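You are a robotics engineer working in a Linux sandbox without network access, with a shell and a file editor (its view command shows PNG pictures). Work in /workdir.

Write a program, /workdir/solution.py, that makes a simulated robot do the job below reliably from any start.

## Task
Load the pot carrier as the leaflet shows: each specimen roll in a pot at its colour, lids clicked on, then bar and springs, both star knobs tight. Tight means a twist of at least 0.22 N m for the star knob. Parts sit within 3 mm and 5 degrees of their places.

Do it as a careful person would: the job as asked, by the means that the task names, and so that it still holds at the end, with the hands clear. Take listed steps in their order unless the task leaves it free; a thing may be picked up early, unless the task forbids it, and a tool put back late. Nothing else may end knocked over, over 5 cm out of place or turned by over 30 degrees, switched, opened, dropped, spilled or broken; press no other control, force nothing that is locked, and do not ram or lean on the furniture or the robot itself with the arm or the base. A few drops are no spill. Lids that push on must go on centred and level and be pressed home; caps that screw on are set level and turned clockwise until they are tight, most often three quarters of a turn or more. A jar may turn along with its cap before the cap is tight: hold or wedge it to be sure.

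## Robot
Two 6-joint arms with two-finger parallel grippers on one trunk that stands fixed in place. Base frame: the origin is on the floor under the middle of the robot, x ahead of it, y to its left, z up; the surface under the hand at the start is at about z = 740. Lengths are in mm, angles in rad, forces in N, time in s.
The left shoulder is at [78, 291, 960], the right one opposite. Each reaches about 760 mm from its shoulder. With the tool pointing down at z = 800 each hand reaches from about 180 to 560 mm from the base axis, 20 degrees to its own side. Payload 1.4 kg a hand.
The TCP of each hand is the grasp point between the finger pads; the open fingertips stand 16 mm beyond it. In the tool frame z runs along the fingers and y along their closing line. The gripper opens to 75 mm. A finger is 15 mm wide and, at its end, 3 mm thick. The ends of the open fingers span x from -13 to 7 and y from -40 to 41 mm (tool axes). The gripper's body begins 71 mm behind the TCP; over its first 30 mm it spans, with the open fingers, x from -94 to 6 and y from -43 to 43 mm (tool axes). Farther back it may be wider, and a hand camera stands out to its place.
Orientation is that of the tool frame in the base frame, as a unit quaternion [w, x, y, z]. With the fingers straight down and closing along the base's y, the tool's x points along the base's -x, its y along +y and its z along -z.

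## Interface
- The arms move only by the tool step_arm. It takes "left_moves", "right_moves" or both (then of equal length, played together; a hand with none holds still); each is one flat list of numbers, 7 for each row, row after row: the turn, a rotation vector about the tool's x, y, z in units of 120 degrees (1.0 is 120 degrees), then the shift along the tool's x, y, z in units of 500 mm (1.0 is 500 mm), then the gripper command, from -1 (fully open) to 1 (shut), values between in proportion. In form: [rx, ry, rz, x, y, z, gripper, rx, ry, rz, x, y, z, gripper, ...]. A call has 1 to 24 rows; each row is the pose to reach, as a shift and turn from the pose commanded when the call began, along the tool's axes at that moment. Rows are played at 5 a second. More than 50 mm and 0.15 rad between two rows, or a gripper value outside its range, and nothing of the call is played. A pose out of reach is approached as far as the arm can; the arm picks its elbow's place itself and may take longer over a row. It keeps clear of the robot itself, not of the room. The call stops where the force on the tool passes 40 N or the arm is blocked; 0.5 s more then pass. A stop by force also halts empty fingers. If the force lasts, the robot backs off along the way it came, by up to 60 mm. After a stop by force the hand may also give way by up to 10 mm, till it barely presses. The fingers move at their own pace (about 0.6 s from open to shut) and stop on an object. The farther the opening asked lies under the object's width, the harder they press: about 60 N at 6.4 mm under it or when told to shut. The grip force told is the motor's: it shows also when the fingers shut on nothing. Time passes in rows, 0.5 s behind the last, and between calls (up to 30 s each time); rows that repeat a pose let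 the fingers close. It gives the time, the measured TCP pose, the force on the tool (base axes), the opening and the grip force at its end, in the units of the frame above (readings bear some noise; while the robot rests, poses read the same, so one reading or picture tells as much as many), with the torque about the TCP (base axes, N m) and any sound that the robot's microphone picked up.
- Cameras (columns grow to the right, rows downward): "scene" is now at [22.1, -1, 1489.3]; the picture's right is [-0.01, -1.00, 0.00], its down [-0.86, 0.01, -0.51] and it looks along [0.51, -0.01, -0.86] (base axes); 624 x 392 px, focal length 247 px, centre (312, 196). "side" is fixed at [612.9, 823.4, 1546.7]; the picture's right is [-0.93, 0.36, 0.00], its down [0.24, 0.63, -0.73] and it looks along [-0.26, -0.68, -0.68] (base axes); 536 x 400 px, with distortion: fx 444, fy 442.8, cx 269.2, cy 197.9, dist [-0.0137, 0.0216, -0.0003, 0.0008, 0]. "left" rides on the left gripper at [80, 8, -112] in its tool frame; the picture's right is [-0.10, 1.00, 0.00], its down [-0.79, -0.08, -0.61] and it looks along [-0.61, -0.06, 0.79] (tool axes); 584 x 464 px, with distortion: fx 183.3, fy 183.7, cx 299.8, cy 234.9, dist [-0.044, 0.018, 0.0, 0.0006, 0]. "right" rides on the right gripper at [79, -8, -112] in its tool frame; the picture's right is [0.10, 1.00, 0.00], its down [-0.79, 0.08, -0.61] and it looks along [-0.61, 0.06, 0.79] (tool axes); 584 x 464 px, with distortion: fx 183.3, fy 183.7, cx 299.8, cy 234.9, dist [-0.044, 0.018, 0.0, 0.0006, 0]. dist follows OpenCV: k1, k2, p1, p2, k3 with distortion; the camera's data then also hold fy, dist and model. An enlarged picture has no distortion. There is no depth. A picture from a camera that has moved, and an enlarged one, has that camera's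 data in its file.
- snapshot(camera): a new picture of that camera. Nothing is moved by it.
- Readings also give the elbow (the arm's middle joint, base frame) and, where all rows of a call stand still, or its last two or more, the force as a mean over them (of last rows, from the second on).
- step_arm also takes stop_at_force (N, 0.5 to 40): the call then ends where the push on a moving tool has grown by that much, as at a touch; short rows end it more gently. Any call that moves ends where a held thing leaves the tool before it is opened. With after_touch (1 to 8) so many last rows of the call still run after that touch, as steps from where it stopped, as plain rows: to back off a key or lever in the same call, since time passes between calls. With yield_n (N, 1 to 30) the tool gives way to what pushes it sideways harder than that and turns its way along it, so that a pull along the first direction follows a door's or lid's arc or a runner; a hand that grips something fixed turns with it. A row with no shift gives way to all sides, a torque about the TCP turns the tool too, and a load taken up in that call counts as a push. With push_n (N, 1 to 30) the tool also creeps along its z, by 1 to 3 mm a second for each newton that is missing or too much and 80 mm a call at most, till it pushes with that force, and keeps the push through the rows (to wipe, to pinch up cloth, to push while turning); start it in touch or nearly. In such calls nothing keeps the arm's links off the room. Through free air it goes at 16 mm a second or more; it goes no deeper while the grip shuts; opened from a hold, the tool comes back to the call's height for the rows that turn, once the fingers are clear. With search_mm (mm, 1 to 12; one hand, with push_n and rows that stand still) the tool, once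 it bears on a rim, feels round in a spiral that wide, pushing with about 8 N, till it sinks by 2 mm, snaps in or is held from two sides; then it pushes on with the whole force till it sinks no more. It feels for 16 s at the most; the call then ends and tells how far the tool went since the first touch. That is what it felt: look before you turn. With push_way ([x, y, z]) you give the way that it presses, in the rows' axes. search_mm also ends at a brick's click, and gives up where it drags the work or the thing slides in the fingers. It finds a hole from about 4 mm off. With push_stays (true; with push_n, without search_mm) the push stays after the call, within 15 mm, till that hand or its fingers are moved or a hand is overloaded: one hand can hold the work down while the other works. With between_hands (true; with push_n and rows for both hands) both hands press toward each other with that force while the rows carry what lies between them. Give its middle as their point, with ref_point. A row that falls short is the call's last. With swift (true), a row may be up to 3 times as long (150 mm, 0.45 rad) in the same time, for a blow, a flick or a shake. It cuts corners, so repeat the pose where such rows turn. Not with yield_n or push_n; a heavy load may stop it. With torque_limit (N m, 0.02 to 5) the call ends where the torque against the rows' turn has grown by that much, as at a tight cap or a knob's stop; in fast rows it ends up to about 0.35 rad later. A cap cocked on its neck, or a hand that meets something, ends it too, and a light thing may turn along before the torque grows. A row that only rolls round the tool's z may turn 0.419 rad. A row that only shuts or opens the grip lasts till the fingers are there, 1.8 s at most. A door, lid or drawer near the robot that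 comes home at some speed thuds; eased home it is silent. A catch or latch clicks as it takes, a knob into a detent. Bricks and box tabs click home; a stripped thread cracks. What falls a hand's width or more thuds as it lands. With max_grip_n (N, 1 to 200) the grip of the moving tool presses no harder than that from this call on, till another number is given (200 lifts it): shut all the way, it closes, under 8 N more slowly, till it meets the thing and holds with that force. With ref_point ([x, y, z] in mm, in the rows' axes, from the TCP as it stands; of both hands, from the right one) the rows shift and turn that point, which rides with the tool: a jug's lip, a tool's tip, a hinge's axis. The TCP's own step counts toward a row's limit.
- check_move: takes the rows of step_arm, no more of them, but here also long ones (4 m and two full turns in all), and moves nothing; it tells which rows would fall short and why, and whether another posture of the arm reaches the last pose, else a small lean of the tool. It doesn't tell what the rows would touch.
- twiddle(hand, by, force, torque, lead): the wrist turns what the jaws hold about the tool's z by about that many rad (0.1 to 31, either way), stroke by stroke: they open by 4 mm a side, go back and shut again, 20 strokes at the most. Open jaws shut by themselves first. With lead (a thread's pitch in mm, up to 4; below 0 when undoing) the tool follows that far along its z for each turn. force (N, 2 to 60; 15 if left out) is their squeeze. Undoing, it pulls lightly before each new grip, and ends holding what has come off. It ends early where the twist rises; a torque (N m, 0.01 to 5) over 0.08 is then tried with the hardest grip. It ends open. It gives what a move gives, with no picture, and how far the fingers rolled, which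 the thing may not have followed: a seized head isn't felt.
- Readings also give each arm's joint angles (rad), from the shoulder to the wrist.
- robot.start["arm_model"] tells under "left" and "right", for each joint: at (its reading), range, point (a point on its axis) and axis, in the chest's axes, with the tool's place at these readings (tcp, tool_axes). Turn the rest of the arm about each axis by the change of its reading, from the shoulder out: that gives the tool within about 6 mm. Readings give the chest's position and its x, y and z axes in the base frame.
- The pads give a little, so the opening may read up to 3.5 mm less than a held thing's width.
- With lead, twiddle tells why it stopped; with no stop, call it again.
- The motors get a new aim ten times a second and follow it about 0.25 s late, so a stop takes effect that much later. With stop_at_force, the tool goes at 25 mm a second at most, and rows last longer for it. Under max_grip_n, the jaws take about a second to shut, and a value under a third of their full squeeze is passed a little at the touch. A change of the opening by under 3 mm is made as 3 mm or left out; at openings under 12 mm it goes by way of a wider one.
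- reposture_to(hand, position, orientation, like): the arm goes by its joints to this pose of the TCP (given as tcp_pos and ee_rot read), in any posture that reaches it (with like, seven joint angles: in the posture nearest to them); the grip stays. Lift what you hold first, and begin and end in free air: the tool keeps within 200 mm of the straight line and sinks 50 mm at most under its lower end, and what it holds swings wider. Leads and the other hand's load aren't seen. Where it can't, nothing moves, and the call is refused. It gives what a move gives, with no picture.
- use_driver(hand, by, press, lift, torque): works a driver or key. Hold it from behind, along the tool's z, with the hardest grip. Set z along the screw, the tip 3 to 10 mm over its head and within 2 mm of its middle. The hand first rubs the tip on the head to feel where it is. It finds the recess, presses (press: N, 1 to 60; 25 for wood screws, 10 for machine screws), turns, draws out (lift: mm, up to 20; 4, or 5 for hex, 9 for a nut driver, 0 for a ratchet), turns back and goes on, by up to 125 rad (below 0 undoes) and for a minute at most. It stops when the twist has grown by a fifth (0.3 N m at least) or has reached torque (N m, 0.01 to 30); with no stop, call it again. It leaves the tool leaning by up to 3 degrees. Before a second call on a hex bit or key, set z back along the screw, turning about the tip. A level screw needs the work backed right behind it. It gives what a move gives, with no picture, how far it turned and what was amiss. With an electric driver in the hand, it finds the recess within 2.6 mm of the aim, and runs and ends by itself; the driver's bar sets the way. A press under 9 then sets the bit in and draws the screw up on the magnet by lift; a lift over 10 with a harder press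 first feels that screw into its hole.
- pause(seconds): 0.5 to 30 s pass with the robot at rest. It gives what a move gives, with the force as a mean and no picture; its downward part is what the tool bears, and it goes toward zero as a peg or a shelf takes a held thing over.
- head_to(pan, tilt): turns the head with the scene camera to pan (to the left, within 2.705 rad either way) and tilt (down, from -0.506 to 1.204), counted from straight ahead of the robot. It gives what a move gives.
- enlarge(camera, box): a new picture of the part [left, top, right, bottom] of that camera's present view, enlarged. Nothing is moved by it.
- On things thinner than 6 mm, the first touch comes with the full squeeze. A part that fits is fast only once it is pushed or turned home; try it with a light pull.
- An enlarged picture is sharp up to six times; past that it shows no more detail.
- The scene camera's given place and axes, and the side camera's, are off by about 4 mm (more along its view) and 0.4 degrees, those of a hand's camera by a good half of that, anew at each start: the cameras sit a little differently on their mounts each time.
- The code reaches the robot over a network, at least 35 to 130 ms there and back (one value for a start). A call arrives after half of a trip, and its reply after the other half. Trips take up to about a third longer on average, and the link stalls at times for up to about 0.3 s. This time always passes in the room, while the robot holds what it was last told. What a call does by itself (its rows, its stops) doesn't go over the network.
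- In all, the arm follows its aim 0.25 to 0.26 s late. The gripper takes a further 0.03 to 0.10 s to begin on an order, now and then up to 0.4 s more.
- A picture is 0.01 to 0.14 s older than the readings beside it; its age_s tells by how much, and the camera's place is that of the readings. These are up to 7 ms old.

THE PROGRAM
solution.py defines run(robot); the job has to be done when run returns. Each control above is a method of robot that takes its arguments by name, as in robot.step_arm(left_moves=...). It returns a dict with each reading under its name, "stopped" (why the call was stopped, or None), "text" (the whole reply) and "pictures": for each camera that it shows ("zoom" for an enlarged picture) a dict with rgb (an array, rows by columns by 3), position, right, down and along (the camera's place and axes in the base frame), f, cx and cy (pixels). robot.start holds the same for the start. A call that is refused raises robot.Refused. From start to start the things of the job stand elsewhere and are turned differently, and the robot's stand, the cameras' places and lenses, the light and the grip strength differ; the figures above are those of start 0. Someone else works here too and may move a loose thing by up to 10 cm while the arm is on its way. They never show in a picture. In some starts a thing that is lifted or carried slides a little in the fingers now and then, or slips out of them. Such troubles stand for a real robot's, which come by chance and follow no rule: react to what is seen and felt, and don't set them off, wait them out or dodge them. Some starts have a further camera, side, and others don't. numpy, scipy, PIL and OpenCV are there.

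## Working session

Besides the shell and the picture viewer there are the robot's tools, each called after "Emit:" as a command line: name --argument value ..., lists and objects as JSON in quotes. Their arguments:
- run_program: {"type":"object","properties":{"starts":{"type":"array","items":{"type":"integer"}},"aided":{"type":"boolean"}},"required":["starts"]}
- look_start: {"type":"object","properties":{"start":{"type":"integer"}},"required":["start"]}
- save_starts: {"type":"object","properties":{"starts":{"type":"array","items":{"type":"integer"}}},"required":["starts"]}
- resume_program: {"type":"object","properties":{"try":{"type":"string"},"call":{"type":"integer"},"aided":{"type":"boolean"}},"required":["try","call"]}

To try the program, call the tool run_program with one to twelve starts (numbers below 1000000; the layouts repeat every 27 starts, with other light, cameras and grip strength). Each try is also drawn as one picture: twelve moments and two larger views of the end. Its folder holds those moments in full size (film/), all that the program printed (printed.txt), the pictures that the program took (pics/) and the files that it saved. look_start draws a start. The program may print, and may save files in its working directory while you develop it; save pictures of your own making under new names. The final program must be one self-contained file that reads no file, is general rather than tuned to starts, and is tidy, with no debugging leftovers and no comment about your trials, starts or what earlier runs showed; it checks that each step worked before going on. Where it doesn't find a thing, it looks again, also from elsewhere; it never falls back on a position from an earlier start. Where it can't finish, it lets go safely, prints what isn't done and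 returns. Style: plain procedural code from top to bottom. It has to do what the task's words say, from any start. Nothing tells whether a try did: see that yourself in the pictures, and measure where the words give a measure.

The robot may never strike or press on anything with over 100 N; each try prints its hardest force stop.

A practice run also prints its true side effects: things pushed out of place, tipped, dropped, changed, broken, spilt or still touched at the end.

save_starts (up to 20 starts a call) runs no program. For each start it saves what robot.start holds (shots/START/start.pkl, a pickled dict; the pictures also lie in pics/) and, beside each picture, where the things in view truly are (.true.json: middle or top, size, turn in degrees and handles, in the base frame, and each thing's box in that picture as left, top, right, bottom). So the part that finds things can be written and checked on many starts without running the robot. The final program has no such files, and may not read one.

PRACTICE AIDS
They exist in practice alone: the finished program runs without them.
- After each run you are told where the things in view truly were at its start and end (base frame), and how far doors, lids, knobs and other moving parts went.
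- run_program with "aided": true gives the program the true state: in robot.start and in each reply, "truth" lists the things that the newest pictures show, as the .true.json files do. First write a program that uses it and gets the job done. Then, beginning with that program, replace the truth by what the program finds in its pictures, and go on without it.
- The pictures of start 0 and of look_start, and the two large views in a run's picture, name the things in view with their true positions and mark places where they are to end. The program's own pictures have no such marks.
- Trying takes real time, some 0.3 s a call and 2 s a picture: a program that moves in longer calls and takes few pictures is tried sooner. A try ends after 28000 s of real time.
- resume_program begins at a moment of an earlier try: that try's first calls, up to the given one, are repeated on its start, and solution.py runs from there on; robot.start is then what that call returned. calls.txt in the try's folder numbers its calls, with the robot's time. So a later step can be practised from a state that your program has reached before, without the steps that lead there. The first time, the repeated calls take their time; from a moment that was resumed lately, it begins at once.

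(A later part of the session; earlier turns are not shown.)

View /workdir/m.png

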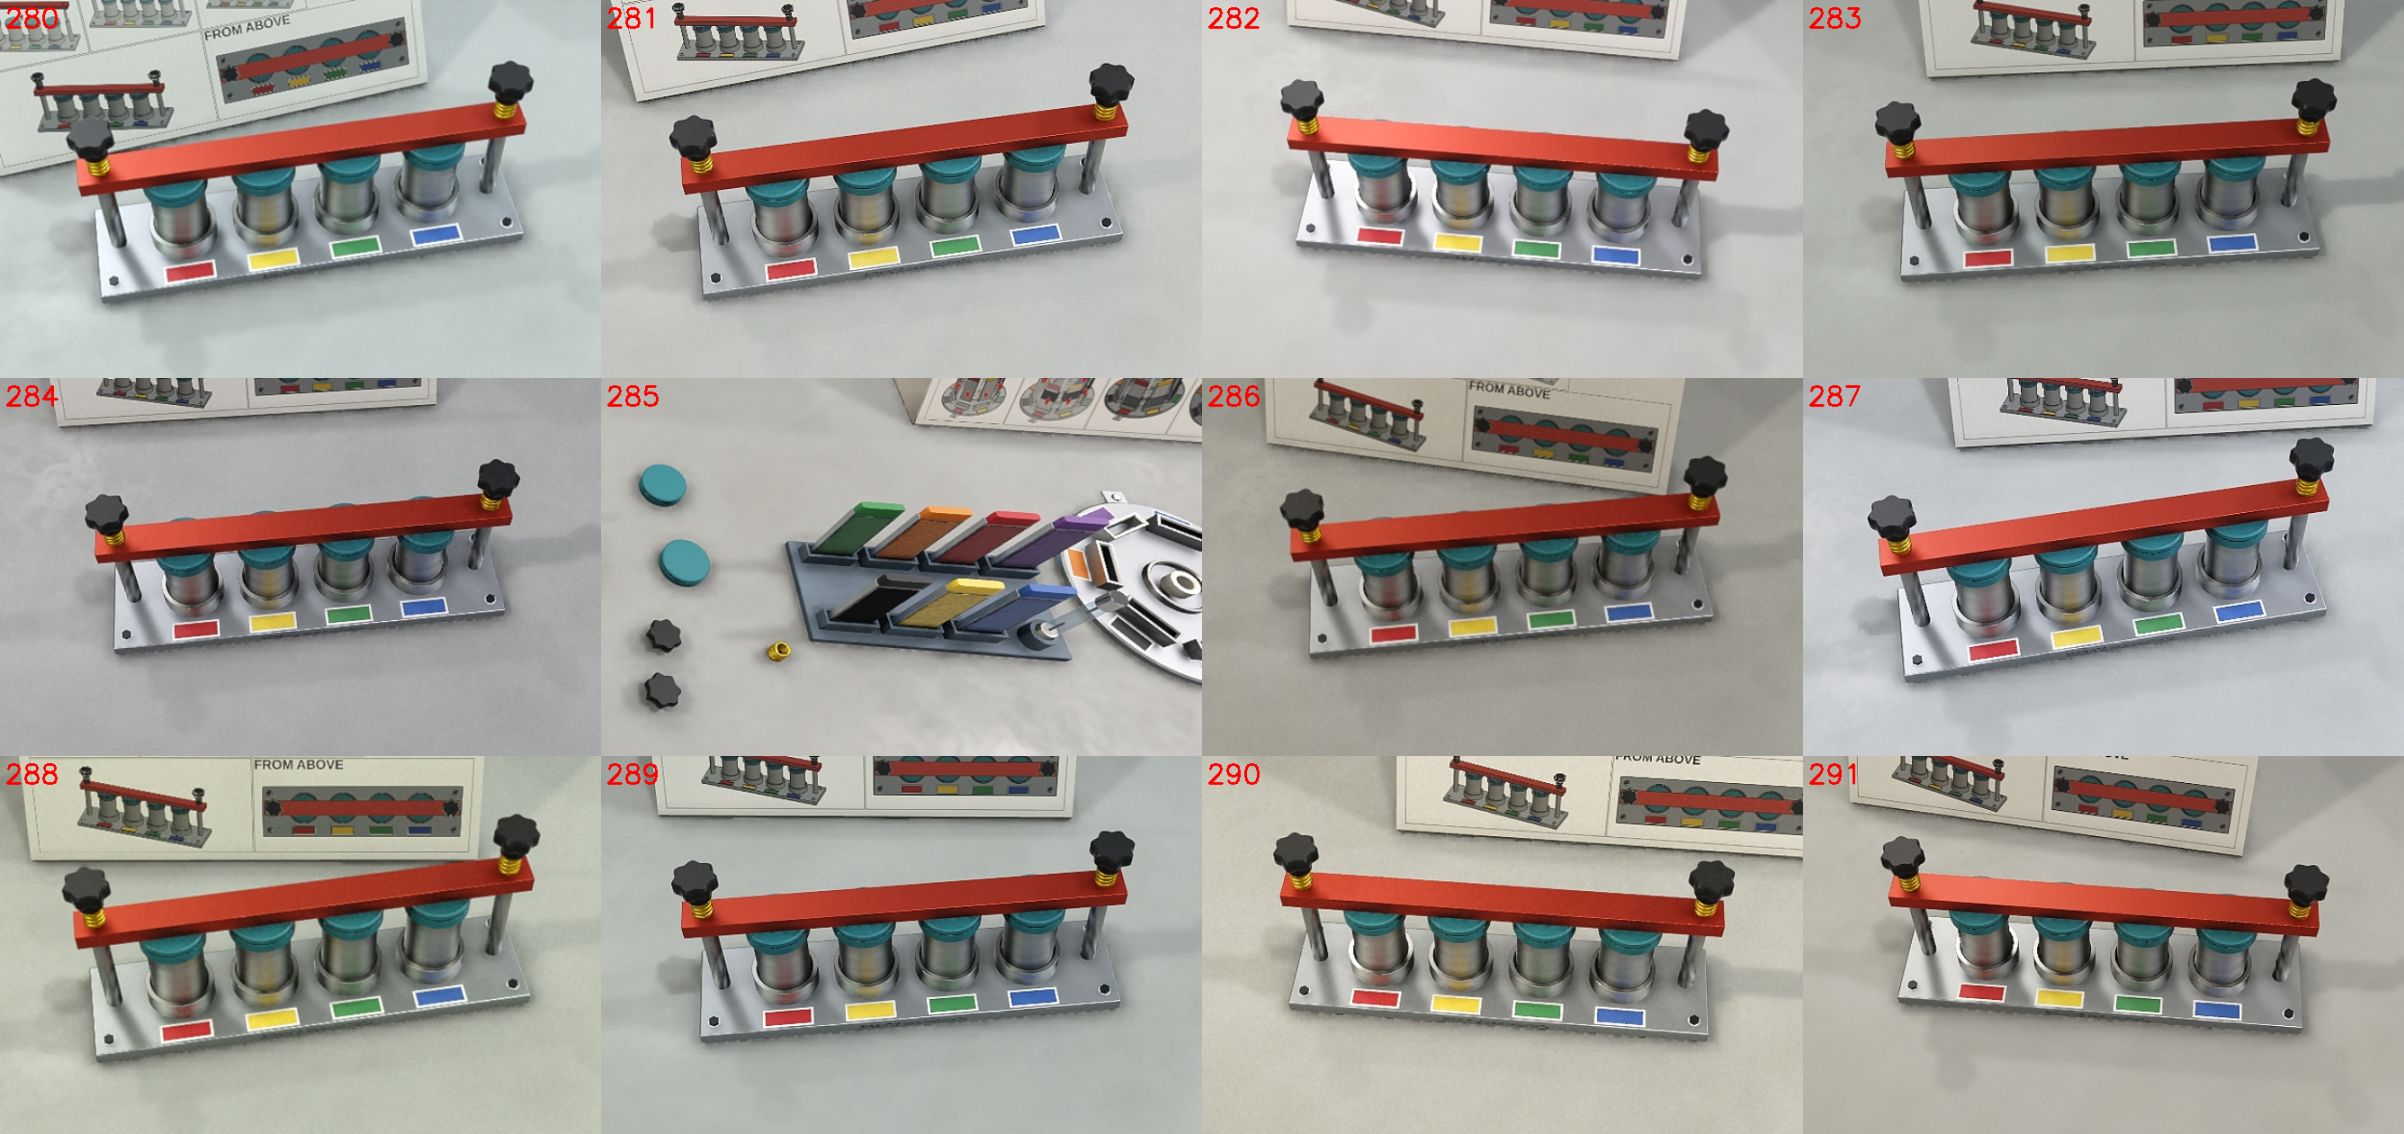

